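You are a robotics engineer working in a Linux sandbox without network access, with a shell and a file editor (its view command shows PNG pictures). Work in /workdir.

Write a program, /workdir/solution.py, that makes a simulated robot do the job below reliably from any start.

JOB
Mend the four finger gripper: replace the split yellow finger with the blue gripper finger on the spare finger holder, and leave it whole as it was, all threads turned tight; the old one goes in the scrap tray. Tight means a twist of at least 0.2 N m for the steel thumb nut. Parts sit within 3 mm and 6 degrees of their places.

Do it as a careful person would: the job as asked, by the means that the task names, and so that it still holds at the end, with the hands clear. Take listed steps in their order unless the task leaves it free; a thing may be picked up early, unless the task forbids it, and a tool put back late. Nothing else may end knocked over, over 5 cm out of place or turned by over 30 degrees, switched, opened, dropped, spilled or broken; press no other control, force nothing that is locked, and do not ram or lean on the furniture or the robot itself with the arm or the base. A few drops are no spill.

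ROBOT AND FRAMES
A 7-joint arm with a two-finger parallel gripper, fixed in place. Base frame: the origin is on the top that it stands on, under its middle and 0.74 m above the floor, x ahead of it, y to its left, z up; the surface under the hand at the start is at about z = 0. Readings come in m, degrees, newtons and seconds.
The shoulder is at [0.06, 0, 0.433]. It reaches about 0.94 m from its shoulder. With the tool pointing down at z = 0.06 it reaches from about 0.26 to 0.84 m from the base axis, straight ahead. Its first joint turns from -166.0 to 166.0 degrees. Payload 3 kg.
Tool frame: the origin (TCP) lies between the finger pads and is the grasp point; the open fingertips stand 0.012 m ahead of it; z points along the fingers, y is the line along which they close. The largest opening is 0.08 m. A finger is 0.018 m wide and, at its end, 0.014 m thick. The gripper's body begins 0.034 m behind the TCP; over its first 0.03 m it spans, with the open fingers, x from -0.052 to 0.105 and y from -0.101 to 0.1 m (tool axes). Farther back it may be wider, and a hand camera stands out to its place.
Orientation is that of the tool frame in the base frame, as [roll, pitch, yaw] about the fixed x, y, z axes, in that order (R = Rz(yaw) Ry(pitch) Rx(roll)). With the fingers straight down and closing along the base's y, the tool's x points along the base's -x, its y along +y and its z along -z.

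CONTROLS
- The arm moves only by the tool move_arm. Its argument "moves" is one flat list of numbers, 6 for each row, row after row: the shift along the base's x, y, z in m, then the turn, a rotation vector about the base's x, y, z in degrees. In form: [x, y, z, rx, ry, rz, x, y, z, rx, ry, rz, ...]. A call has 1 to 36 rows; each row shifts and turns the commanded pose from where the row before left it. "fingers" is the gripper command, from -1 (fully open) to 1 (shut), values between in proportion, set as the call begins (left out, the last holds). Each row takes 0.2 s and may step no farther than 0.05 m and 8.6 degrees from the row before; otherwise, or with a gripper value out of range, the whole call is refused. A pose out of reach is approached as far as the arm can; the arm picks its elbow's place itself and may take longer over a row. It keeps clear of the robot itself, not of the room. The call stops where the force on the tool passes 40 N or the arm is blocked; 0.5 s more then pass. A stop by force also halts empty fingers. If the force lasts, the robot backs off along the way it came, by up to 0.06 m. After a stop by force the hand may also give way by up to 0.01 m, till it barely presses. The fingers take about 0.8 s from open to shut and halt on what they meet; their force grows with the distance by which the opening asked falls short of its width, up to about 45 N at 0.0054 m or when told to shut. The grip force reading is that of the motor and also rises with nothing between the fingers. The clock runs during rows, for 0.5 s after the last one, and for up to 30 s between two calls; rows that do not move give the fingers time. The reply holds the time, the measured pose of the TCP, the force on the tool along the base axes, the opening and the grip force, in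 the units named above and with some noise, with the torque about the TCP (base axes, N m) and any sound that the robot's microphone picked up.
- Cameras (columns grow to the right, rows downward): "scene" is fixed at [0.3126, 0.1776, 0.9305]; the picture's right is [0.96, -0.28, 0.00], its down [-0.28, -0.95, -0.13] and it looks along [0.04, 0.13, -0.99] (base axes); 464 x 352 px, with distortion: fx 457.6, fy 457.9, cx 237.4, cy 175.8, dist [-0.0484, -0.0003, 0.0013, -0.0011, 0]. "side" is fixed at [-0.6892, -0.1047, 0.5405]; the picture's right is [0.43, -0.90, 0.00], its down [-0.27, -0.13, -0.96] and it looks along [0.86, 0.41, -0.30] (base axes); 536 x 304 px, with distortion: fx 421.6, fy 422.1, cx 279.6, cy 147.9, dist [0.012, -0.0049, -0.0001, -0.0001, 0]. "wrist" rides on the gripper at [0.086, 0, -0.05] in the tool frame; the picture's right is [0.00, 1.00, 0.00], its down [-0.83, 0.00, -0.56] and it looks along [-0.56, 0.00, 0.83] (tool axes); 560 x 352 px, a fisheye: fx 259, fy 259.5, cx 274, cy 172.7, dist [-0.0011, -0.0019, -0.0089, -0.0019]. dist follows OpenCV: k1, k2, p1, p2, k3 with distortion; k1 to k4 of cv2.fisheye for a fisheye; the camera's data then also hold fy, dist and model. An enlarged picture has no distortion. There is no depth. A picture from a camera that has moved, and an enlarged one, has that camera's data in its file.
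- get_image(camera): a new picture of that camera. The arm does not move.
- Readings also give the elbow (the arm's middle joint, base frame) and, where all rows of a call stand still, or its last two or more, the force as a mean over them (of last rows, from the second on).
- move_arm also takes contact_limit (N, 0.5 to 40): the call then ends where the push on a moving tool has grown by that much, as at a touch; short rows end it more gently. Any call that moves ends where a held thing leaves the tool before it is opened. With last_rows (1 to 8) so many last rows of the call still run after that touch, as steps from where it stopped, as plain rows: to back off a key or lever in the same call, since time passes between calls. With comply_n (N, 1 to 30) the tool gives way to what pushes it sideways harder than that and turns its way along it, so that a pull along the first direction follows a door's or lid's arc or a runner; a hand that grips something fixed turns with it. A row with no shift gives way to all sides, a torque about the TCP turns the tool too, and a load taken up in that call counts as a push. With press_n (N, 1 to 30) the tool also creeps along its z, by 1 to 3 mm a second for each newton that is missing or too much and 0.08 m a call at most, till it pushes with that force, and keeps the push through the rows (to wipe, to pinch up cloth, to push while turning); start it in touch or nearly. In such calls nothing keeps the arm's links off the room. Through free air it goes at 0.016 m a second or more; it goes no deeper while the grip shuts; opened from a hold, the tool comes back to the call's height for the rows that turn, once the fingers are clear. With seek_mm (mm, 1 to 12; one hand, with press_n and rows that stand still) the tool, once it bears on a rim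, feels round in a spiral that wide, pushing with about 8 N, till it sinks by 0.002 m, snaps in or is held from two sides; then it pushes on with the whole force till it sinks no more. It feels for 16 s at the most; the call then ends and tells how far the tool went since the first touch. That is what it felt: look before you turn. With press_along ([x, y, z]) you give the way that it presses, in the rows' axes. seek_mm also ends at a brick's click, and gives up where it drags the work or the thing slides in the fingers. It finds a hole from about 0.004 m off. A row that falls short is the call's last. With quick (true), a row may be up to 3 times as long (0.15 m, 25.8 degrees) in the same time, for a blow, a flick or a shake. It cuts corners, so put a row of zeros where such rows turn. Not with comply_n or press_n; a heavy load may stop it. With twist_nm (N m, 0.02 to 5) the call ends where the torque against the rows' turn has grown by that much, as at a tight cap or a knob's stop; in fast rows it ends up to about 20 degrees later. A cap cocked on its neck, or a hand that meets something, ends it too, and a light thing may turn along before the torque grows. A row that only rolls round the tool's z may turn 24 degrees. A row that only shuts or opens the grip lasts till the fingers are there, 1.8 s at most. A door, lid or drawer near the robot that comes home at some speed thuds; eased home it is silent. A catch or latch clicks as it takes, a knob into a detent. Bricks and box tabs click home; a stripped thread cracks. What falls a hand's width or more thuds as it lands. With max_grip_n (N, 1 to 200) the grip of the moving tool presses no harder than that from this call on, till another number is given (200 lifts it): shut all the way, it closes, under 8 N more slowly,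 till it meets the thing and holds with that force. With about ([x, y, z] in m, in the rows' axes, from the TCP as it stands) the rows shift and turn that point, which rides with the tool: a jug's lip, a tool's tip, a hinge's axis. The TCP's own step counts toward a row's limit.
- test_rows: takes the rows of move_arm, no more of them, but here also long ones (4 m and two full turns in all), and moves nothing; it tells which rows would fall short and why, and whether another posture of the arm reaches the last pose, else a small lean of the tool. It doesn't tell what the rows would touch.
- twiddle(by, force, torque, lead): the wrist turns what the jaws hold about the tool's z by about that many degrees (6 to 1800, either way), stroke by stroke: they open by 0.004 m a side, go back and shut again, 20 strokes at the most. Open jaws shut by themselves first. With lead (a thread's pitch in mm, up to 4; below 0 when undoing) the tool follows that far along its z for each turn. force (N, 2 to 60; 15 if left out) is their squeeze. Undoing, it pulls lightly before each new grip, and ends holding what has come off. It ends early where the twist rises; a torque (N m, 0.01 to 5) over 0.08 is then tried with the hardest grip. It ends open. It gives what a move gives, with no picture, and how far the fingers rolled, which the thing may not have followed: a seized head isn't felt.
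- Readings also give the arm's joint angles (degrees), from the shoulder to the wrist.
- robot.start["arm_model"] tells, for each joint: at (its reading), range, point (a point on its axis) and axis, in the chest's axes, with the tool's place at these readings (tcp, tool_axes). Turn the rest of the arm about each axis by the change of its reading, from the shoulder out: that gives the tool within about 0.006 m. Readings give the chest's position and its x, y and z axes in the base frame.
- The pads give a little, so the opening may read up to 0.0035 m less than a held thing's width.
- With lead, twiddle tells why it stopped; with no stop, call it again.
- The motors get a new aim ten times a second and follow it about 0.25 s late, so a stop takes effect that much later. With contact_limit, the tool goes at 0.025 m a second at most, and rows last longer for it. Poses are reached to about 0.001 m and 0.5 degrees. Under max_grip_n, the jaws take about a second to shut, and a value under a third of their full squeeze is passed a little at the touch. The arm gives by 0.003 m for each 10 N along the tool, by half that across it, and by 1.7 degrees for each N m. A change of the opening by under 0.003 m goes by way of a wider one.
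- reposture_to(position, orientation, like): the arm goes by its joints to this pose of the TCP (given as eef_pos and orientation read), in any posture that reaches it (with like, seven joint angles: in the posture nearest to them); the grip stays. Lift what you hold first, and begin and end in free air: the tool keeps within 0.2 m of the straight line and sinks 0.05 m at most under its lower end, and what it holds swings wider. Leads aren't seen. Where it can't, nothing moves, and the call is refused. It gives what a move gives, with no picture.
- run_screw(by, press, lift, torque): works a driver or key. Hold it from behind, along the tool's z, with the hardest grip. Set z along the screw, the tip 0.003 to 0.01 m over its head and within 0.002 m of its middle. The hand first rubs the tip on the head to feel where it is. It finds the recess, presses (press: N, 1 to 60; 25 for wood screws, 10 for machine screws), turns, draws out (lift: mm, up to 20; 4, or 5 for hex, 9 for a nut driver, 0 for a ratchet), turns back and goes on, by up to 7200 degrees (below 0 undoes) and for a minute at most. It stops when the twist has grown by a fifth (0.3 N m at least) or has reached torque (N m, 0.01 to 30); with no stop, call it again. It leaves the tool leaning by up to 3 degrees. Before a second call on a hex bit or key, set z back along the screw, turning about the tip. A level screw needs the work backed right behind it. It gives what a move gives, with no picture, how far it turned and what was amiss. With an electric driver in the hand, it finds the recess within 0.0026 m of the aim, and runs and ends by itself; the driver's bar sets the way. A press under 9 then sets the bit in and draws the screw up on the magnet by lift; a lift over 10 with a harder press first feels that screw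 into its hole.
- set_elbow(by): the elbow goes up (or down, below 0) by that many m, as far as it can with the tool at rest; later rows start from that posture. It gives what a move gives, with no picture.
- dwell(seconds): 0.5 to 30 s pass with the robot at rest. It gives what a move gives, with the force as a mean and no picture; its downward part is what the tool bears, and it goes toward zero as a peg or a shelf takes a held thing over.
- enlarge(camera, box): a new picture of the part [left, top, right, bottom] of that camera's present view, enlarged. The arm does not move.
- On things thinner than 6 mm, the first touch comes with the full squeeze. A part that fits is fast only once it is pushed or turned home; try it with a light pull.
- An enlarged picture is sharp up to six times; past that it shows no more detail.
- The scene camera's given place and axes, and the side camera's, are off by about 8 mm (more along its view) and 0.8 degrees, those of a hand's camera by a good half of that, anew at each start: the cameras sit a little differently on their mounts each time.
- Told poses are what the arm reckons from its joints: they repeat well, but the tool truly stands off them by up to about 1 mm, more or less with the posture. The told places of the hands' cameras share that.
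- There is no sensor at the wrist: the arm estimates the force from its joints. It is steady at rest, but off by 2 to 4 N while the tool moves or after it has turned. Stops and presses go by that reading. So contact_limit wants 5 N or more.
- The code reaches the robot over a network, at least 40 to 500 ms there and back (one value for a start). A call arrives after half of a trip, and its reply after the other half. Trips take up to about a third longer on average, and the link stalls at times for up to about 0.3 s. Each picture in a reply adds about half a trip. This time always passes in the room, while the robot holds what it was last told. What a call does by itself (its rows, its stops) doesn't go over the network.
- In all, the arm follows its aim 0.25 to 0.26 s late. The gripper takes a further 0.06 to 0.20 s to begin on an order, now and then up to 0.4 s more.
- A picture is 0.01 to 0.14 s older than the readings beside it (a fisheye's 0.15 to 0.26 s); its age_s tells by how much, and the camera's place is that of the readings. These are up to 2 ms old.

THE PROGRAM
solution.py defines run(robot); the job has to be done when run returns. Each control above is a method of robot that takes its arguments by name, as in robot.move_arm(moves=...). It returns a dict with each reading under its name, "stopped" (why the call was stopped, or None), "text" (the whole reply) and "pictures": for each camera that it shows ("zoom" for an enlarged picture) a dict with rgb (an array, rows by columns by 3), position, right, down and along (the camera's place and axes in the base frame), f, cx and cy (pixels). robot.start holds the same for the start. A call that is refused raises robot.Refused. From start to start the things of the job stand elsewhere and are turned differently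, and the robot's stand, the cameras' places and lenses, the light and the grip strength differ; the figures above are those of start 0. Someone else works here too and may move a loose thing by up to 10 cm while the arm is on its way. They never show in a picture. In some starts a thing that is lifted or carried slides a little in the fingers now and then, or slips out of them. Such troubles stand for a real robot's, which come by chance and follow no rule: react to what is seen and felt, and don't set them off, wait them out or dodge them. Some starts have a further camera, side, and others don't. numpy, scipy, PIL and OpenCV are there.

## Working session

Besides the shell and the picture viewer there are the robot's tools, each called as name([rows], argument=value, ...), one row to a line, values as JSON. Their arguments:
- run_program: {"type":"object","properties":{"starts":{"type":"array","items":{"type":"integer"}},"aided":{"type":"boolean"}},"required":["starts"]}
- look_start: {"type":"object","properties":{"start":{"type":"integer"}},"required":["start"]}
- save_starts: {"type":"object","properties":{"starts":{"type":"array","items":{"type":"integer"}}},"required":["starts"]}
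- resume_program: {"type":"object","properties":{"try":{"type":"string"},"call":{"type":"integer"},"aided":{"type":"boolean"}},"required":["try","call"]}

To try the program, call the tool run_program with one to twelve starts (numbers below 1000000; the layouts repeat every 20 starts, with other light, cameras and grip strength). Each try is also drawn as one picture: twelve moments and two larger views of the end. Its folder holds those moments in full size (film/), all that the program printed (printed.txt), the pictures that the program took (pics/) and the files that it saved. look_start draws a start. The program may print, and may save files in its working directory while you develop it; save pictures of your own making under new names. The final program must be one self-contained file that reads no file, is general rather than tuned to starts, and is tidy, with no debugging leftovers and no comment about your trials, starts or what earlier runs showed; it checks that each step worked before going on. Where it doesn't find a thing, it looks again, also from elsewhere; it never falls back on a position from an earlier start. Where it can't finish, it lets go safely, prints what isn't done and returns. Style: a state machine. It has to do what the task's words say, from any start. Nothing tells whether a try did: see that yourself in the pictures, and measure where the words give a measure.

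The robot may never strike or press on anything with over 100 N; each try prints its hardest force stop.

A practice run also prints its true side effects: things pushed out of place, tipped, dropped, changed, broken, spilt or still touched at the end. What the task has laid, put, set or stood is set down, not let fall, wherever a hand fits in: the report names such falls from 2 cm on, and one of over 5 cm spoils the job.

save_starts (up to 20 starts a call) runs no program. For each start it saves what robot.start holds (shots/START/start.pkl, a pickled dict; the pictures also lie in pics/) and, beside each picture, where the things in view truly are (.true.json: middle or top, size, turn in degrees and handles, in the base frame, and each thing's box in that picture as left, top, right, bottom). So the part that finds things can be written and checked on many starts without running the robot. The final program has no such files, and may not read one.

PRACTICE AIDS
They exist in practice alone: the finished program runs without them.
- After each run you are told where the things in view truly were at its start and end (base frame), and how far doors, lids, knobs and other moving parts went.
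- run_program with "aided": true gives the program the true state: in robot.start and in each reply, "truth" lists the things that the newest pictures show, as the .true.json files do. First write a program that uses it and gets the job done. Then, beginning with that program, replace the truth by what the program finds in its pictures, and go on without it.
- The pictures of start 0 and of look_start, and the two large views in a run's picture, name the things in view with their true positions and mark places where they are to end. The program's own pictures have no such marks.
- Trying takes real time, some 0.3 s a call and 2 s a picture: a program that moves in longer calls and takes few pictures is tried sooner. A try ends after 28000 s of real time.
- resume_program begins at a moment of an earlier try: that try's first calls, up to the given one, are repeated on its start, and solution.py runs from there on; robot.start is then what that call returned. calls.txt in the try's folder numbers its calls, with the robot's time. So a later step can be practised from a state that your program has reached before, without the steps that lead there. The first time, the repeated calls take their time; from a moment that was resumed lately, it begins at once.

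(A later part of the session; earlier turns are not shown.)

```bash
cd /workdir && ls && wc -l src/*.py && cat build.py && cat dev/shim.py
```

```text
build.py
d1.txt
d2.txt
dev
dry.py
dryall.sh
mont.py
pics
runs
shots
solution.py
src
start0
t1.py
t10.py
t11.py
t12.py
t13.py
t14.py
t15.py
t16.py
t17.py
t18.py
t19.py
t2.py
t20.py
t21.py
t22.py
t23.py
t24.py
t25.py
t26.py
t27.py
t3.py
t4.py
t5.py
t6.py
t7.py
t8.py
t9.py
tr.py
v
  111 src/10_geom.py
   60 src/20_kin.py
  161 src/30_shapes.py
  213 src/40_vision.py
  125 src/45_finding.py
   59 src/50_parts.py
  110 src/55_arm.py
  177 src/60_pilot.py
  198 src/65_eyes.py
  146 src/70_plans.py
  290 src/80_job.py
 1650 total
"""build.py [final] | [extra=file] [snap=path] [code=...]"""
import sys,glob,base64,os
s=''.join(open(f).read() for f in sorted(glob.glob('src/*.py')))
a=dict(x.split('=',1) if '=' in x else (x,1) for x in sys.argv[1:])
if 'final' not in a:
    s+=open('dev/shim.py').read()
    if 'snap' in a:
        f=glob.glob(a['snap']+'*.snap'); f.sort(key=os.path.getmtime); f=f[-1]; n,st=os.path.basename(f)[1:-5].split('_',1)
        s+='SNAP=%r; SNAP_N=%d; SNAP_STATE=%r\n'%(base64.b64encode(open(f,'rb').read()).decode(),int(n),st); print(f,int(n),st)
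    if 'extra' in a: s+=open(a['extra']).read()
    if 'code' in a: s+=a['code']+'\n'
open('solution.py','w').write(s); compile(s,'solution.py','exec')


# ======== development shim
import pickle, time, base64, traceback, sys
np.set_printoptions(precision=4,suppress=True,linewidth=200)
class Proxy:
    def __init__(s,r): s.__dict__.update(r=r,n=0,t=0,last=None,pic=0,truth={},log=open('moves.txt','w'))
    def __getattr__(s,k):
        a=getattr(s.r,k)
        if k in('start','Refused'): return a
        def f(**kw):
            r=a(**kw); s.__dict__['n']+=1
            for t in r.get('truth') or []: pass
            if r.get('truth'): s.__dict__['truth']=r['truth']
            if 't' in r and 'eef_pos' in r:
                s.__dict__['t']=r['t']; s.__dict__['last']=r
                snd=[x for x in r['text'].split('\n') if 'sound' in x or 'hear' in x or 'micro' in x]
                print(s.n,r['t'],k,len(kw.get('moves',[]))//6,{a:b for a,b in kw.items() if a not in('moves','like')},r['eef_pos'],r['orientation'],'F',r['wrist_force'],'T',r['ft_torque'],'op',r['opening'],r['grasp_force'],'j',r['joint angles'],(r['stopped'] or '')[:70],snd or '',file=s.log,flush=True)
                if snd: print('   sound',s.n,snd)
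            return r
        return f
def mm(x): return np.round(np.asarray(x)*1000,1)
def show(P): return '%s yaw %.1f tilt %.1f'%(mm(P[:3,3]),heading(P[:3,0]),tilt_of(P))
PX=None; SAVE=[]
_look=Arm.look
def look(self,*a,**k):
    v=_look(self,*a,**k); v.tool=self.tool; v.n=PX.n; v.opening=self.opening
    if KEEP: pickle.dump(dict(v.__dict__,screens=None),open('v%04d.pkl'%PX.n,'wb'))
    return v
Arm.look=look
_fit=fit
def fit(parts,place,views,doubt,screens=(),camera_doubt=(0,0)):
    P,q=_fit(parts,place,views,doubt,screens,camera_doubt); who=sys._getframe(1).f_code.co_name
    if who!='recognise':
        c=parts[0][1][:3,3] if who=='locate_in_hand' else np.zeros(3)
        print('   fit',who,[v.n for v in views],'q %.2f'%q,mm(apply(P,c)-apply(place,c)),np.round(difference(place,P)[1],1))
    return P,q
_rec=Eyes.recognise
def rec(self,part,point,views):
    q,P=_rec(self,part,point,views); print('   recognise',part.name,[v.n for v in views],mm(point),'%.2f'%q,P is not None and show(P)); return q,P
Eyes.recognise=rec
_rep=Arm.reposture
def rep(self,goal,j):
    r=_rep(self,goal,j); print('   reposture',j.round(),r); return r
Arm.reposture=rep
def snapshot(job,name):
    def enc(o):
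        if isinstance(o,Shape): return ('G',next(k for k,v in globals().items() if v is o))
        if isinstance(o,Kind): return ('G',next(k for k,v in globals().items() if v is o))
        if isinstance(o,(list,tuple)): return ('L' if isinstance(o,list) else 'T',[enc(x) for x in o])
        if isinstance(o,Proxy): return ('R',)
        if isinstance(o,View): return ('V',None)
        if isinstance(o,TableMap): return ('M',o.base,o.votes.astype(np.float16))
        if isinstance(o,(Job,Arm,Pilot,Eyes,Planner,Part,Kinematics)):
            if id(o) in seen: return ('S',id(o))
            seen.add(id(o)); return ('O',type(o).__name__,id(o),{k:enc(v) for k,v in o.__dict__.items() if k!='views'})
        if isinstance(o,dict) and 'rgb' in o: return ('V',dict(o,rgb=np.zeros(o['rgb'].shape[:2]+(1,),bool)))
        return ('V',o)
    seen=set(); import zlib; open('s%04d_%s.snap'%(PX.n,name),'wb').write(zlib.compress(pickle.dumps(enc(job))))
def restore(data):
    import zlib; made={}
    def dec(e):
        k=e[0]
        if k=='G': return globals()[e[1]]
        if k in'LT': return (list if k=='L' else tuple)(dec(x) for x in e[1])
        if k=='R': return PX
        if k=='V': return e[1]
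        if k=='M': m=TableMap(e[1]); m.votes=e[2].astype(float); return m
        if k=='S': return made[e[1]]
        o=object.__new__(globals()[e[1]]); made[e[2]]=o
        for a,b in e[3].items(): o.__dict__[a]=dec(b)
        return o
    j=dec(pickle.loads(zlib.decompress(data))); j.views=[]; return j
class Halt(Exception): pass
def traced(name):
    f=getattr(Job,name)
    def g(self):
        snapshot(self,name)
        p=self.part
        if name not in('choose',): print('[%d t%.0f cpu%.0f] %s %s'%(PX.n,PX.t,time.process_time(),name,(p.name if p and name not in('search','inspect','finish') else '')), ('-> '+show(self.target)) if name in('set_down','insert') else '')
        if HALT(self,name): raise Halt()
        return f(self)
    g.__name__=name; setattr(Job,name,g)
for n in 'survey choose search reach loosen lift carry set_down insert tighten release recover inspect finish give_up'.split(): traced(n)
def run(robot):
    global PX
    PX=Proxy(robot)
    try:
        if SNAP:
            job=restore(base64.b64decode(SNAP)); PX.__dict__['n']=SNAP_N; PATCH(job); job.run(getattr(job,SNAP_STATE))
        else:
            job=Job(PX); job.run(job.survey)
    except Halt: print('halted')
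    except Exception: traceback.print_exc(file=sys.stdout)
KEEP=True; SNAP=None
HALT=lambda job,name: False
PATCH=lambda job: None
```

```bash
cd /workdir && cat src/80_job.py
```

```text
# ---------------------------------------------------------------- the job

THREAD = 0.0075                     # length over which a nut runs on its stud
LEAD = 0.00125 * 2 * SWEEP / 360    # how far it runs in one stroke
NUDGES = [(0, 0), (0, 0), *circle(0.0006, count=4), *circle(0.0011, count=6)]


class Job:
    """The state machine. Each state is a method that returns the next one."""

    def __init__(self, robot):
        self.arm = Arm(robot)
        self.pilot = Pilot(self.arm, robot.start)
        self.eyes = Eyes(self.arm, self.pilot)
        self.tray = Part("scrap tray", SCRAP_TRAY, lost=True)
        self.planner = Planner(self.pilot, self.eyes, self.tray)
        self.parts, self.views = [], []     # the gripper's parts in the order of assembly; wide views not yet out of date
        self.scrap = self.due = self.part = self.width = self.target = None
        self.setbacks = 0

    def run(self, state):
        while state:
            try:
                state = state()
            except Trouble as trouble:
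                print(f"{state.__name__}: {trouble}")
                if isinstance(trouble, Slipped):
                    self.forget_held()
                self.setbacks += 1
                state = None if state == self.give_up else self.recover if self.setbacks < 25 else self.give_up

    def done(self, part):
        if part.lost or part is self.pilot.held:
            return False
        if part is self.scrap:
            inside = apply(inverse(self.tray.place) @ part.place, part.shape.vertices)
            return (np.abs(inside[:, :2]) < (0.074, 0.054)).all() and inside[:, 2].min() < 0.01
        return part.seated and (part.tight or part.kind is not THUMB_NUT)

    def forget_held(self):
        if part := self.pilot.held:
            part.place, part.lost, self.pilot.held = self.arm.tool @ self.pilot.grasp, True, None

    def landings(self, part, tool, grasp, width):
        """Cost and pose of the places where the part could go next, and the state that puts it there."""
        if part is self.scrap:
            yield from ((cost, place, self.set_down) for cost, place in self.planner.in_tray(part, tool, grasp, width))
        elif part is self.due:
            yield from ((cost, place, self.insert) for cost, place in self.planner.on_seat(part, tool, grasp, width))
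        yield from ((cost + 3, place, self.set_down) for cost, place in self.planner.on_table(part, tool, grasp, width))

    def headroom(self, part, place):
        """How far the part has to rise from this place to be free."""
        over_seat = apart(place, part.seat) < 0.015 and place[2, 3] > 0.05
        return max(0.015, part.seat[2, 3] + part.kind.entries[0] + 0.012 - place[2, 3]) if over_seat else 0.015

    # States

    def survey(self):
        """Finds the gripper, the leaflet behind it and the bare table."""
        self.pilot.fixtures, self.pilot.parts, self.pilot.leaflet = [(STAND, SAME)], [], None
        base, split, view = self.eyes.find_base()
        self.views = self.eyes.map_bench(base, view)
        near, far = sorted(STUDS, key=lambda stud: np.linalg.norm(apply(base, (*stud, 0))[:2] - SHOULDER))
        self.scrap = Part("split yellow finger", YELLOW_FINGER, 0, slot_pose(split))
        spare = Part("spare blue finger", BLUE_FINGER, 0, slot_pose(split), lost=True)
        parts = [self.scrap, spare, *(Part("blue finger", BLUE_FINGER, 0, slot_pose(slot)) for slot in SLOTS if slot != split),
                 Part("retainer plate", RETAINER, 1, pose((0, 0, PLATE_Z))),
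                 Part("far spacer", RED_SPACER, 2, pose((*far, SPACER_Z))), Part("near spacer", RED_SPACER, 2, pose((*near, SPACER_Z))),
                 Part("near thumb nut", THUMB_NUT, 3, pose((*near, NUT_Z)), threaded=True),
                 Part("far thumb nut", THUMB_NUT, 3, pose((*far, NUT_Z)), threaded=True)]
        group = [(BODY, SAME)] + [(part.shape, part.seat) for part in parts if part is not spare]
        self.pilot.fixtures = [(STAND, SAME)] + [(shape, base @ place) for shape, place in group]
        self.eyes.calibrate(base, group)
        base = self.eyes.base
        for part in parts:
            part.seat = base @ part.seat
            part.place = None if part.lost else part.seat
        self.pilot.fixtures = [(STAND, SAME), (BODY, base)] + [(STUD, base @ pose((*stud, 0))) for stud in STUDS]
        self.parts, self.pilot.parts = parts, [self.tray, *parts]
        return self.choose

    def choose(self):
        """Decides what comes next: the lowest part that is not in order, or first whatever holds it down."""
        if any(part.lost for part in self.pilot.parts):
            return self.search
        self.views = []
        if self.planner.kept is None:
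            self.planner.keep_room_for(next(part for part in self.parts if part.kind is RETAINER))
        self.due = next((part for part in self.parts if not self.done(part)), None)
        if self.pilot.held:
            return self.carry
        if self.due is None:
            return self.inspect
        covered = self.due.mounted or self.due is not self.scrap
        self.part = next((part for part in self.parts[::-1] if covered and part.layer > self.due.layer and part.mounted), self.due)
        self.part.tries += 1
        return self.reach if self.part.tries < 14 else self.give_up

    def search(self):
        """Looks for a lost part, first where it was and then all round."""
        part = next(part for part in self.pilot.parts if part.lost)
        centre = (self.eyes.base if part.place is None else part.place)[:3, 3]
        tour = [(centre, 0), (centre, 60), *((apply(self.eyes.base, (*offset, 0)), 0) for offset in circle(0.2, count=6))]
        tried = []
        for stop in [*self.views, *tour]:
            view = stop if isinstance(stop, View) else self.eyes.overview(*stop)
            points = [part.shape.middle(part.seat)] * bool(part.mounted) + self.eyes.sightings(view, part)[:3]
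            for point in points:
                if sum(np.linalg.norm(point - other) < 0.02 for other in tried) < 2:
                    tried.append(point)
                    if self.eyes.examine(part, point):
                        return self.choose
        print(f"The {part.name} is nowhere to be found.")
        return self.give_up

    def reach(self):
        """Takes the open jaws round the part, by a grip from which it can also be put where it has to go."""
        part, planner, choices = self.part, self.planner, []
        to_turn_over = tilt_of(part.place) > 30 and part is not self.scrap
        for cost, tool, width in islice(planner.grips(part, to_turn_over), 24 if to_turn_over else 5):
            grasp = inverse(tool) @ part.place
            lifted = planner.above(tool, (part, grasp), self.headroom(part, part.place))
            hover, here = planner.above(tool, None, 0.05), [*planner.sweep(part, tool), lifted]
            for rank, (extra, place, _) in enumerate(islice(self.landings(part, tool, grasp, width), 3)):
                put = place @ inverse(grasp)
                top = max(lifted[2, 3], planner.above(put, (part, grasp), self.headroom(part, place))[2, 3])
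                there = [*arc(at_height(tool, top), at_height(put, top), 0), *planner.sweep(part, put)]
                choices.append((cost + extra, hover, here + there, grasp, width))
                if rank == 0:
                    choices.append((cost + extra + 1.5, hover, here, grasp, width))
        *_, grasp, self.width = self.pilot.go(choices)
        self.arm.spread(self.width + SLACK)
        if not (self.eyes.watch(self.arm.look()) and self.eyes.confirm(part)):
            return self.choose
        tool = self.gripping(part, grasp)
        self.arm.follow([at_height(tool, self.arm.tool[2, 3]), raised(tool, 0.032)])
        if not self.arm.feel(tool[2, 3], 0.003):
            part.lost = True
            raise Trouble(f"the jaws met something on their way round the {part.name}")
        if part.kind is THUMB_NUT and part.mounted and part is self.due:
            return self.tighten
        return self.loosen if part.threaded else self.lift

    def gripping(self, part, grasp):
        """The tool's pose for the grip on the part as it is now seen, with the jaws' closing line level."""
        tool, hover = part.place @ inverse(grasp), self.arm.aim
        turn = 0 if part.round and abs(part.place[2, 2]) > 0.8 else wrap(heading(tool[:3, 1]) - heading(hover[:3, 1]))
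        return pose(tool[:3, 3] - hover[:3, 3]) @ spun(hover, turn)

    def stroke(self, middle, way, **limits):
        """Turns the nut by one stroke, anticlockwise for way 1. True if a limit ended it."""
        self.arm.move(spun(middle, -way * SWEEP), wait=1, fingers=1 - (self.width + 0.009) / 0.04)
        stopped = self.arm.move(spun(middle, way * SWEEP), wait=1, fingers=1.0, max_grip_n=self.part.kind.squeeze, **limits)
        if abs(self.arm.opening - self.width) > 0.004:
            self.part.lost = True
            raise Trouble(f"the {self.part.name} is not between the jaws")
        return stopped

    def follows_pull(self):
        """Whether the gripped nut follows a light pull. If it doesn't, the hand lets up again."""
        start, z = self.arm.aim, self.arm.tool[2, 3]
        self.arm.move(raised(start, 0.0025), raised(start, 0.0025))
        if self.arm.tool[2, 3] - z > 0.0015:
            return True
        self.arm.move(start)
        return False

    def loosen(self):
        """Undoes a nut until it comes off the end of its stud."""
        nut, middle = self.part, self.arm.aim
        nut.tight, left = False, nut.seat[2, 3] + THREAD - nut.place[2, 3]
        for rise in np.arange(1, 70) * LEAD:
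            self.stroke(raised(middle, min(rise, left)), 1)
            if rise > left - 0.0005 and self.follows_pull():
                nut.threaded, nut.place = False, at_height(nut.place, nut.place[2, 3] + self.arm.tool[2, 3] - middle[2, 3])
                return self.lift
        nut.lost = True
        raise Trouble(f"the {nut.name} does not come loose")

    def lift(self):
        """Grips the part and draws it straight up until it is free."""
        part, arm = self.part, self.arm
        arm.shut(part.kind.squeeze)
        if abs(arm.opening - self.width) > 0.004:
            part.lost = True
            raise Trouble(f"the {part.name} is not between the jaws")
        grasp = inverse(arm.tool) @ part.place
        self.pilot.held, self.pilot.grasp = part, grasp
        if not arm.feel(arm.tool[2, 3] + self.headroom(part, part.place), 0.004, limit=10):
            part.threaded = part.kind is THUMB_NUT and part.mounted
            self.forget_held()
            raise Trouble(f"the {part.name} does not come free")
        return self.carry

    def carry(self):
        """Takes the held part over its next place, and checks that all is as expected there."""
        part, arm, pilot, choices = self.pilot.held, self.arm, self.pilot, []
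        for cost, place, state in islice(self.landings(part, arm.tool, pilot.grasp, self.width), 12):
            put = place @ inverse(pilot.grasp)
            choices.append((cost, self.planner.above(put, pilot.load, self.headroom(part, place) + 0.005), self.planner.sweep(part, put), place, state))
        *_, self.target, state = pilot.go(choices)
        if abs(arm.opening - self.width) > 0.005:
            raise Slipped(f"the {part.name} is no longer between the jaws")
        if not self.eyes.watch(arm.look()) or part is self.scrap and not self.eyes.confirm(self.tray):
            return self.choose
        return state

    def held_outline(self):
        return apply(self.arm.tool @ self.pilot.grasp, self.pilot.held.shape.vertices)

    def set_down(self):
        """Lowers the held part until the table or the tray takes it."""
        part, arm = self.pilot.held, self.arm
        self.eyes.locate_in_hand(arm.look(self.held_outline(), 0.012))
        put = self.target @ inverse(self.pilot.grasp)
        hovers = part is not self.scrap and (part.shape.bottom(self.target) > 0.001 or tilt_of(self.target) > 2)
        arm.follow([at_height(put, arm.tool[2, 3]), raised(put, 0.03)])
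        if arm.feel(put[2, 3] + 0.004, 0.003) and arm.feel(put[2, 3] - 0.006 * (not hovers), 0.001) and not hovers:
            raise Trouble(f"nothing takes the weight of the {part.name}")
        if arm.tool[2, 3] > put[2, 3] + 0.005:
            raise Trouble(f"something is in the way of the {part.name}")
        part.place, part.lost = self.target, hovers
        return self.release

    def insert(self):
        """Lowers the held part to its seat, lining it up by sight at each place where it has to find its way in."""
        part, arm, eyes = self.pilot.held, self.arm, self.eyes
        spin = difference(part.seat, self.target)[1][2]
        for entry in part.kind.entries:
            for nudge in NUDGES:
                put = spun(part.seat, spin) @ inverse(self.pilot.grasp)
                if not arm.feel(put[2, 3] + entry + 0.016, 0.004, limit=8):
                    raise Trouble(f"the {part.name} is caught")
                view = arm.look(np.vstack([self.held_outline(), apply(part.seat, part.shape.vertices)]), 0.012)
                eyes.locate_in_hand(view)
                put = spun(eyes.locate_seat(view), spin) @ inverse(self.pilot.grasp)
                arm.settle(pose((*nudge, entry + 0.003)) @ put)
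                if arm.feel(put[2, 3] + entry - 0.0035, 0.001):
                    break
            else:
                raise Trouble(f"the {part.name} does not go in")
        rest = put[2, 3] + THREAD * (part.kind is THUMB_NUT)
        if arm.tool[2, 3] < rest + 0.006 or arm.feel(rest + 0.003, 0.002):
            arm.feel(rest - 0.004, 0.001)
        if arm.tool[2, 3] > rest + 0.002:
            raise Trouble(f"the {part.name} does not go down to its seat")
        part.place = raised(spun(part.seat, spin), rest - put[2, 3])
        return self.tighten if part.kind is THUMB_NUT else self.release

    def tighten(self):
        return self.release

    def release(self):
        """Lets go, rises and looks whether the part stands as it should."""
        part, arm = self.part, self.arm
        self.pilot.held = None
        arm.spread(self.width + SLACK)
        if not arm.feel(arm.tool[2, 3] + 0.03, 0.004, limit=8):
            raise Trouble("the hand is caught")
        arm.follow([self.planner.above(arm.tool, None, 0.03)])
        if not part.lost:
            self.eyes.confirm(part)
        return self.choose

    def recover(self):
        """Backs straight out after a setback."""
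        arm = self.arm
        if not self.pilot.held:
            arm.spread(max(arm.opening, (self.width or 0) + SLACK))
        arm.feel(max(arm.tool[2, 3] + 0.01, 0.21), 0.004, limit=12)
        return self.choose if self.parts else self.survey

    def inspect(self):
        """A last look at all parts from two sides."""
        return self.finish

    def finish(self):
        self.arm.follow([at_height(self.arm.tool, max(self.arm.tool[2, 3], 0.28))])
        print("Done: the spare finger is in, both nuts are tight and the split finger is in the scrap tray.")

    def give_up(self):
        print("Not done:", ", ".join(part.name for part in self.parts if not self.done(part)) or "the whole job")


def run(robot):
    job = Job(robot)
    job.run(job.survey)
```

```bash
cd /workdir && cat src/70_plans.py src/50_parts.py src/55_arm.py
```

```text
# ---------------------------------------------------------------- choosing grips and places

SLACK = 0.014     # by how much the jaws open wider than a part
SWEEP = 30.0      # degrees that the hand turns a nut to either side


def levelled(place):
    """Upright, by the least turn."""
    axis = np.cross(place[:3, 2], UP)
    return pose(place[:3, 3], unit(axis) * tilt_of(place)) @ pose(-place[:3, 3]) @ place


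def tip_depth(lean):
    """How far the jaws reach below the grasp point."""
    return 0.012 * np.cos(np.radians(lean)) + 0.009 * abs(np.sin(np.radians(lean)))


class Planner:
    """Lists ways to grip a part and to put it down, each with a cost, the cheapest first."""

    def __init__(self, pilot, eyes, tray):
        self.pilot, self.eyes, self.tray = pilot, eyes, tray
        self.kept = None        # place on the table that is kept free for the plate

    def keep_room_for(self, plate):
        for _, tool, width in self.grips(plate, False):
            grasp = inverse(tool) @ plate.place
            for _, place in islice(self.on_table(plate, tool, grasp, width), 20):
                put = place @ inverse(grasp)
                if len(self.pilot.postures_for(raised(put, 0.12), [put])):
                    self.kept = place
                    return

    def inward(self, part):
        """The hand's yaw at a stud: with the camera over the gripper, the palm leans clear of its fingers."""
        return heading(self.eyes.base[:3, 3] - part.seat[:3, 3])

    def above(self, tool, load, least):
        """The pose over `tool`, at least `least` higher, at which hand and load are above all loose parts."""
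        lowest = min(points[:, 2].min() for points in self.pilot.hand(tool, 0))
        if load:
            lowest = min(lowest, load[0].shape.bottom(tool @ load[1]))
        return raised(tool, max(least, LOW + 0.004 - lowest))

    def sweep(self, part, tool):
        """The poses that the hand goes through if it turns the part here."""
        at_stud = part.kind is THUMB_NUT and apart(tool, part.seat) < 0.015
        return [tool, spun(tool, SWEEP), spun(tool, -SWEEP), tool] if at_stud else [tool]

    def tightness(self, part, tool, width, *but):
        """The tightest of the hand's poses when it works on the part here; None if there is no room."""
        tight = self.pilot.tightness(tool, width + SLACK, *but)
        for step in along(self.sweep(part, tool)[:3], 1, 5) if tight is not None else ():
            if self.pilot.gap(self.pilot.hand(step, 0)[0], *but) < 0.0035:
                return None
        return tight

    def grips(self, part, to_turn_over):
        """Cost, tool pose and width of each free grip on the part."""
        place, options = part.place, []
        cloud = apply(place, part.shape.cloud(0.005))
        usual = self.inward(part) if part.round else heading(SHOULDER - place[:2, 3])
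        for point, closing, width, cost in part.kind.holds:
            centre = apply(place, point)
            bottom = cloud[np.linalg.norm(cloud[:, :2] - centre[:2], axis=1) < 0.02, 2].min()
            if closing is None and abs(place[2, 2]) > 0.8:
                yaws = usual + np.arange(0, 360, 180 if part.mounted else 22.5)
            else:
                line = unit(np.cross(place[:3, 2], UP)) if closing is None else place[:3, :3] @ closing
                yaws = heading(line) + np.array((90, -90) if abs(line[2]) < 0.4 else ())
            for yaw, lean in product(yaws, (-26, -15, 35, 46) if to_turn_over else (part.kind.lean, part.kind.lean + 10, 38, 0, -part.kind.lean)):
                tool = hand_pose((*centre[:2], max(centre[2] + part.kind.rise * (not to_turn_over), bottom + 0.0012 + tip_depth(lean))), yaw, lean)
                behind = not to_turn_over and (part.shape.middle(place) - centre)[:2] @ tool[:2, 0] < -0.03
                awkward = 0 if to_turn_over else abs(abs(lean) - part.kind.lean) / 15 + 0.5 * (lean < 0) + 2 * behind
                options.append((cost + awkward + abs(wrap(yaw - usual)) / 120, tool, width))
        for cost, tool, width in sorted(options, key=HEAD):
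            tight = self.tightness(part, tool, width, part if to_turn_over else None)
            if tight is not None and len(self.pilot.postures_for(self.above(tool, None, 0.05), self.sweep(part, tool))):
                yield cost + tight, tool, width

    def with_room(self, part, grasp, width, options, gap):
        """Those of the options (cost, place) at which the part keeps `gap` from other things and the hand has room."""
        for cost, place in sorted(options, key=HEAD):
            if gap and self.pilot.gap(apply(raised(place, 0.005), part.shape.cloud(0.005)), part) < gap:
                continue
            if (tight := self.tightness(part, place @ inverse(grasp), width, part)) is not None:
                yield cost + tight, place

    def on_seat(self, part, tool, grasp, width):
        if tilt_of(tool @ grasp) > 30:
            return []
        options = [(0.0, part.seat)]
        if part.round:
            turn = self.inward(part) - heading((part.seat @ inverse(grasp))[:3, 0])
            options = [(extra / 180, spun(part.seat, turn + extra)) for extra in (0, 180)]
        return self.with_room(part, grasp, width, options, 0)

    def in_tray(self, part, tool, grasp, width):
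        options, held = [], tool @ grasp
        for spin in range(-180, 180, 30):
            place = spun(levelled(held) if tilt_of(held) < 30 else held, spin)
            place = pose(self.tray.place[:3, 3] - part.shape.middle(place)) @ place
            options.append((abs(spin) / 90, raised(place, TRAY_FLOOR - part.shape.bottom(place))))
        return self.with_room(part, grasp, width, options, 0.004)

    def on_table(self, part, tool, grasp, width):
        """Places on the bare table near by. A part that lies wrongly comes to rest one quarter turn nearer to upright."""
        held = tool @ grasp
        rest = self.turned_over(part, tool, grasp, width) if tilt_of(held) > 30 else levelled(held)
        if rest is None:
            return []
        if tilt_of(held) <= 30:
            rest = raised(rest, -part.shape.bottom(rest))
        steps = np.arange(-0.4, 0.41, 0.02)
        spots = apply(self.eyes.base, [(x, y, 0) for x in steps for y in steps])
        costs = 7 * np.linalg.norm(spots[:, :2] - held[:2, 3], axis=1)
        costs += 12 * np.maximum(0, 0.12 - np.linalg.norm(spots - self.tray.place[:3, 3], axis=1))
        if part.shape is FINGER:
            costs += 30 * np.maximum(0, 0.18 - np.linalg.norm(spots - self.eyes.base[:3, 3], axis=1))
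        if self.kept is not None and part.kind is not RETAINER:
            costs += 5 * (np.abs(apply(inverse(self.kept), spots)[:, :2]) < (0.14, 0.085)).all(1)
        options = []
        for spin in (0, 30, -30, 60, -60, 90, -90):
            place = pose((*-rest[:2, 3], 0)) @ spun(rest, spin)
            room = self.eyes.map.room(apply(place, part.shape.vertices[::3]) + spots[:, None]).min(1)
            reach = np.linalg.norm(spots[:, :2] + (place @ inverse(grasp))[:2, 3] - SHOULDER, axis=1)
            total = costs + abs(spin) / 90 + 30 * np.maximum(0, 0.05 - room) + 15 * np.maximum(0, np.abs(reach - 0.5) - 0.12)
            options += [(total[i], pose(spots[i]) @ place) for i in np.flatnonzero((room > 0.012) & (np.abs(reach - 0.52) < 0.24))]
        return self.with_room(part, grasp, width, options, 0.02)

    def turned_over(self, part, tool, grasp, width):
        """The pose just over the table from which the part, let go, settles a quarter turn nearer to upright."""
        wanted = 90 if tilt_of(tool @ grasp) > 135 else 0
        lean = np.degrees(np.arctan2(tool[2, 0], -tool[2, 2]))
        options = []
        for new_lean in range(-60, 81, 2):
            turned = tool @ pose(turn=(0, new_lean - lean, 0))
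            short = abs(tilt_of(turned @ grasp) - wanted)
            palm, tips = self.pilot.hand(turned, width + SLACK)
            bottom = part.shape.bottom(turned @ grasp)
            floor = min(bottom, palm[:, 2].min() - 0.0035, tips[:, 2].min() - 0.001)
            if short < (3 if part.shape is FINGER else 20 if wanted == 0 else 14) and bottom - floor < 0.007:
                options.append((short + 1500 * (bottom - floor), raised(turned @ grasp, -floor)))
        return min(options, key=HEAD, default=(0, None))[1]


# ---------------------------------------------------------------- the parts

@dataclass(frozen=True, eq=False)
class Kind:
    shape: Shape
    colour: str
    rests: tuple            # ways in which it can lie, each with the turn about the vertical after which it looks the same
    holds: tuple = ()       # where to grip it: point, closing direction (None if round), width, cost
    entries: tuple = ()     # heights over its seat at which it has to find its way in
    lean: float = 17.0      # of the hand that carries it
    rise: float = 0.0       # of the grasp point over the hold, for a grip with the jaws' tips
    squeeze: float = 30.0


ON_SIDE, OVERTURNED = pose(turn=(0, 90, 0)), pose(turn=(0, 180, 0))
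FINGER_RESTS = ((SAME, 360), *((pose(turn=(0, 94, 0)) @ yawed(roll), 360) for roll in (0, 90, 180, 270)))
FINGER_HOLDS = (((-0.001, 0, 0.079), (1, 0, 0), 0.015, 0.0), ((-0.002, 0, 0.079), (0, 1, 0), 0.018, 1.0))
BLUE_FINGER = Kind(FINGER, "blue", FINGER_RESTS, FINGER_HOLDS, (0.006,), lean=10.0)
YELLOW_FINGER = Kind(FINGER, "yellow", FINGER_RESTS, FINGER_HOLDS, (0.006,), lean=10.0)
RETAINER = Kind(PLATE, "plain", ((SAME, 180),), tuple(((x, 0, 0), (0, 1, 0), 0.034, 0.0) for x in (-0.089, 0.089)),
                (0.092, 0.031), lean=26.0, squeeze=200.0)
RED_SPACER = Kind(SPACER, "red", ((SAME, 0), (ON_SIDE, 180)), (((0, 0, 0), None, 0.02, 0.0),), (0.023,), lean=17.0, rise=0.0095)
THUMB_NUT = Kind(NUT, "plain", ((SAME, 0), (ON_SIDE, 360), (OVERTURNED, 0)), (((0, 0, 0.002), None, 0.0256, 0.0),), (0.013,), lean=14.0, rise=0.008)
SCRAP_TRAY = Kind(TRAY, "red", ((SAME, 180),))


@dataclass(eq=False)
class Part:
    name: str
    kind: Kind
    layer: int = 0              # parts of a higher layer hold those of a lower one down
    seat: np.ndarray = None     # its place on the gripper
    place: np.ndarray = None    # where it was last known to be
    lost: bool = False
    threaded: bool = False
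    tight: bool = False
    tries: int = 0

    @property
    def shape(self):
        return self.kind.shape

    @property
    def round(self):
        return self.kind.rests[0][1] == 0

    @property
    def mounted(self):
        """On the gripper, at its seat or on the way to it."""
        if self.place is None or self.seat is None:
            return False
        return apart(self.place, self.seat) < 0.015 and self.place[2, 3] > self.seat[2, 3] - 0.005 and tilt_of(self.place) < 35

    @property
    def seated(self):
        shift, turn = difference(self.seat, self.place)
        return np.abs(shift).max() < 0.0025 and tilt_of(self.place) < 5 and (self.round or abs(turn[2]) < 5)


# ---------------------------------------------------------------- the robot

class Arm:
    """The robot's controls with its latest readings. `aim` is the pose that it was last told."""

    def __init__(self, robot):
        self.robot = robot
        self.note(robot.start)
        self.aim = self.tool
        self.wrist_picture = robot.start["pictures"]["wrist"]
        self.mount = inverse(self.tool) @ View(self.wrist_picture).frame
        self.steady = True

    def note(self, reply):
        self.tool = pose(reply["eef_pos"])
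        self.tool[:3, :3] = Rotation.from_euler("xyz", reply["orientation"], degrees=True).as_matrix()
        self.joints, self.opening = np.array(reply["joint angles"], float), reply["opening"]
        self.force, self.torque = np.array(reply["wrist_force"]), np.array(reply["ft_torque"])
        self.steady = False

    def move(self, *poses, stride=0.025, swing=8.0, wait=0, **options):
        """Goes through the poses after `wait` rows at rest. True if a limit among the options ended the move."""
        rows = [np.zeros(6)] * wait
        for step in along([self.aim, *poses], stride, swing):
            shift, turn = difference(self.aim, step)
            shift, turn = shift.round(4), turn.round(1)
            self.aim = pose(self.aim[:3, 3] + shift, turn) @ pose(-self.aim[:3, 3]) @ self.aim
            rows.append(np.r_[shift, turn])
        for first in range(0, len(rows), 36):
            reply = self.robot.move_arm(moves=np.ravel(rows[first:first + 36]).tolist(), **options)
            self.note(reply)
            if stop := reply["stopped"]:
                self.aim = self.tool
                if "left the tool" in stop:
                    raise Slipped("the part slipped out of the jaws")
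                if "asked" not in stop:
                    raise Trouble(stop)
                return True
        return False

    def follow(self, way):
        """Goes along a way through free air."""
        self.aim = self.tool
        self.move(*way, way[-1])
        shift, turn = difference(self.tool, way[-1])
        if np.linalg.norm(shift) > 0.006 or np.linalg.norm(turn) > 3:
            self.aim = self.tool
            raise Trouble("the arm fell short of its aim")

    def settle(self, goal):
        """Comes down on the goal exactly. The arm ignores very small steps, so corrections ride on a bob."""
        for _ in range(4):
            self.aim = self.tool
            self.move(raised(goal, 0.004), raised(goal, 0.004), goal, goal, stride=0.005, swing=3)
            shift, turn = difference(self.tool, goal)
            if np.abs(shift[:2]).max() < 0.00025 and np.abs(turn).max() < 0.25:
                break

    def feel(self, z, stride, limit=6.0):
        """Goes straight up or down to height z. False if something stays in the way."""
        for _ in range(5):
            before = self.tool[2, 3]
            if not self.move(at_height(self.aim, z), stride=stride, contact_limit=limit):
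                return abs(self.tool[2, 3] - z) < 0.0012
            if abs(self.tool[2, 3] - before) < 0.001:
                break
            stride = min(stride, 0.001)
        return False

    def spread(self, opening):
        self.move(wait=1, fingers=float(np.clip(1 - opening / 0.04, -1, 1)))

    def shut(self, squeeze):
        self.move(wait=1, fingers=1.0, max_grip_n=squeeze)
        self.move(wait=3)

    def reposture(self, goal, joints):
        orientation = Rotation.from_matrix(goal[:3, :3]).as_euler("xyz", degrees=True)
        try:
            reply = self.robot.reposture_to(position=goal[:3, 3].tolist(), orientation=orientation.tolist(), like=joints.tolist())
        except self.robot.Refused:
            return False
        self.note(reply)
        self.aim = self.tool
        if reply["stopped"]:
            raise (Slipped if "left the tool" in reply["stopped"] else Trouble)(reply["stopped"])
        return True

    def look(self, points=None, margin=0.0):
        """The wrist camera's view; if points are given, enlarged to show just them and a margin."""
        if not self.steady:
            self.note(self.robot.dwell(seconds=0.5))
            self.steady = True
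        frame, screens = self.tool @ self.mount, jaws(self.tool, self.opening)
        if points is not None:
            wide = View(self.wrist_picture, frame)
            pixels = wide.project(points)
            half = max(40, int(np.ptp(pixels, axis=0).max() / 2 + margin * wide.scale(points.mean(0))))
            if half < 150:
                middle = np.clip((pixels.min(0) + pixels.max(0)).astype(int) // 2, half, wide.size - half)
                reply = self.robot.enlarge(camera="wrist", box=np.r_[middle - half, middle + half].tolist())
                return View(reply["pictures"]["zoom"], frame, screens)
        return View(self.robot.get_image(camera="wrist")["pictures"]["wrist"], frame, screens)

    def facing(self, point, yaw, lean, distance):
        """The tool's pose at which the wrist camera faces the point from this distance."""
        tool = hand_pose((0, 0, 0), yaw, lean)
        return pose(point - apply(tool @ self.mount, (0, 0, distance))) @ tool
```

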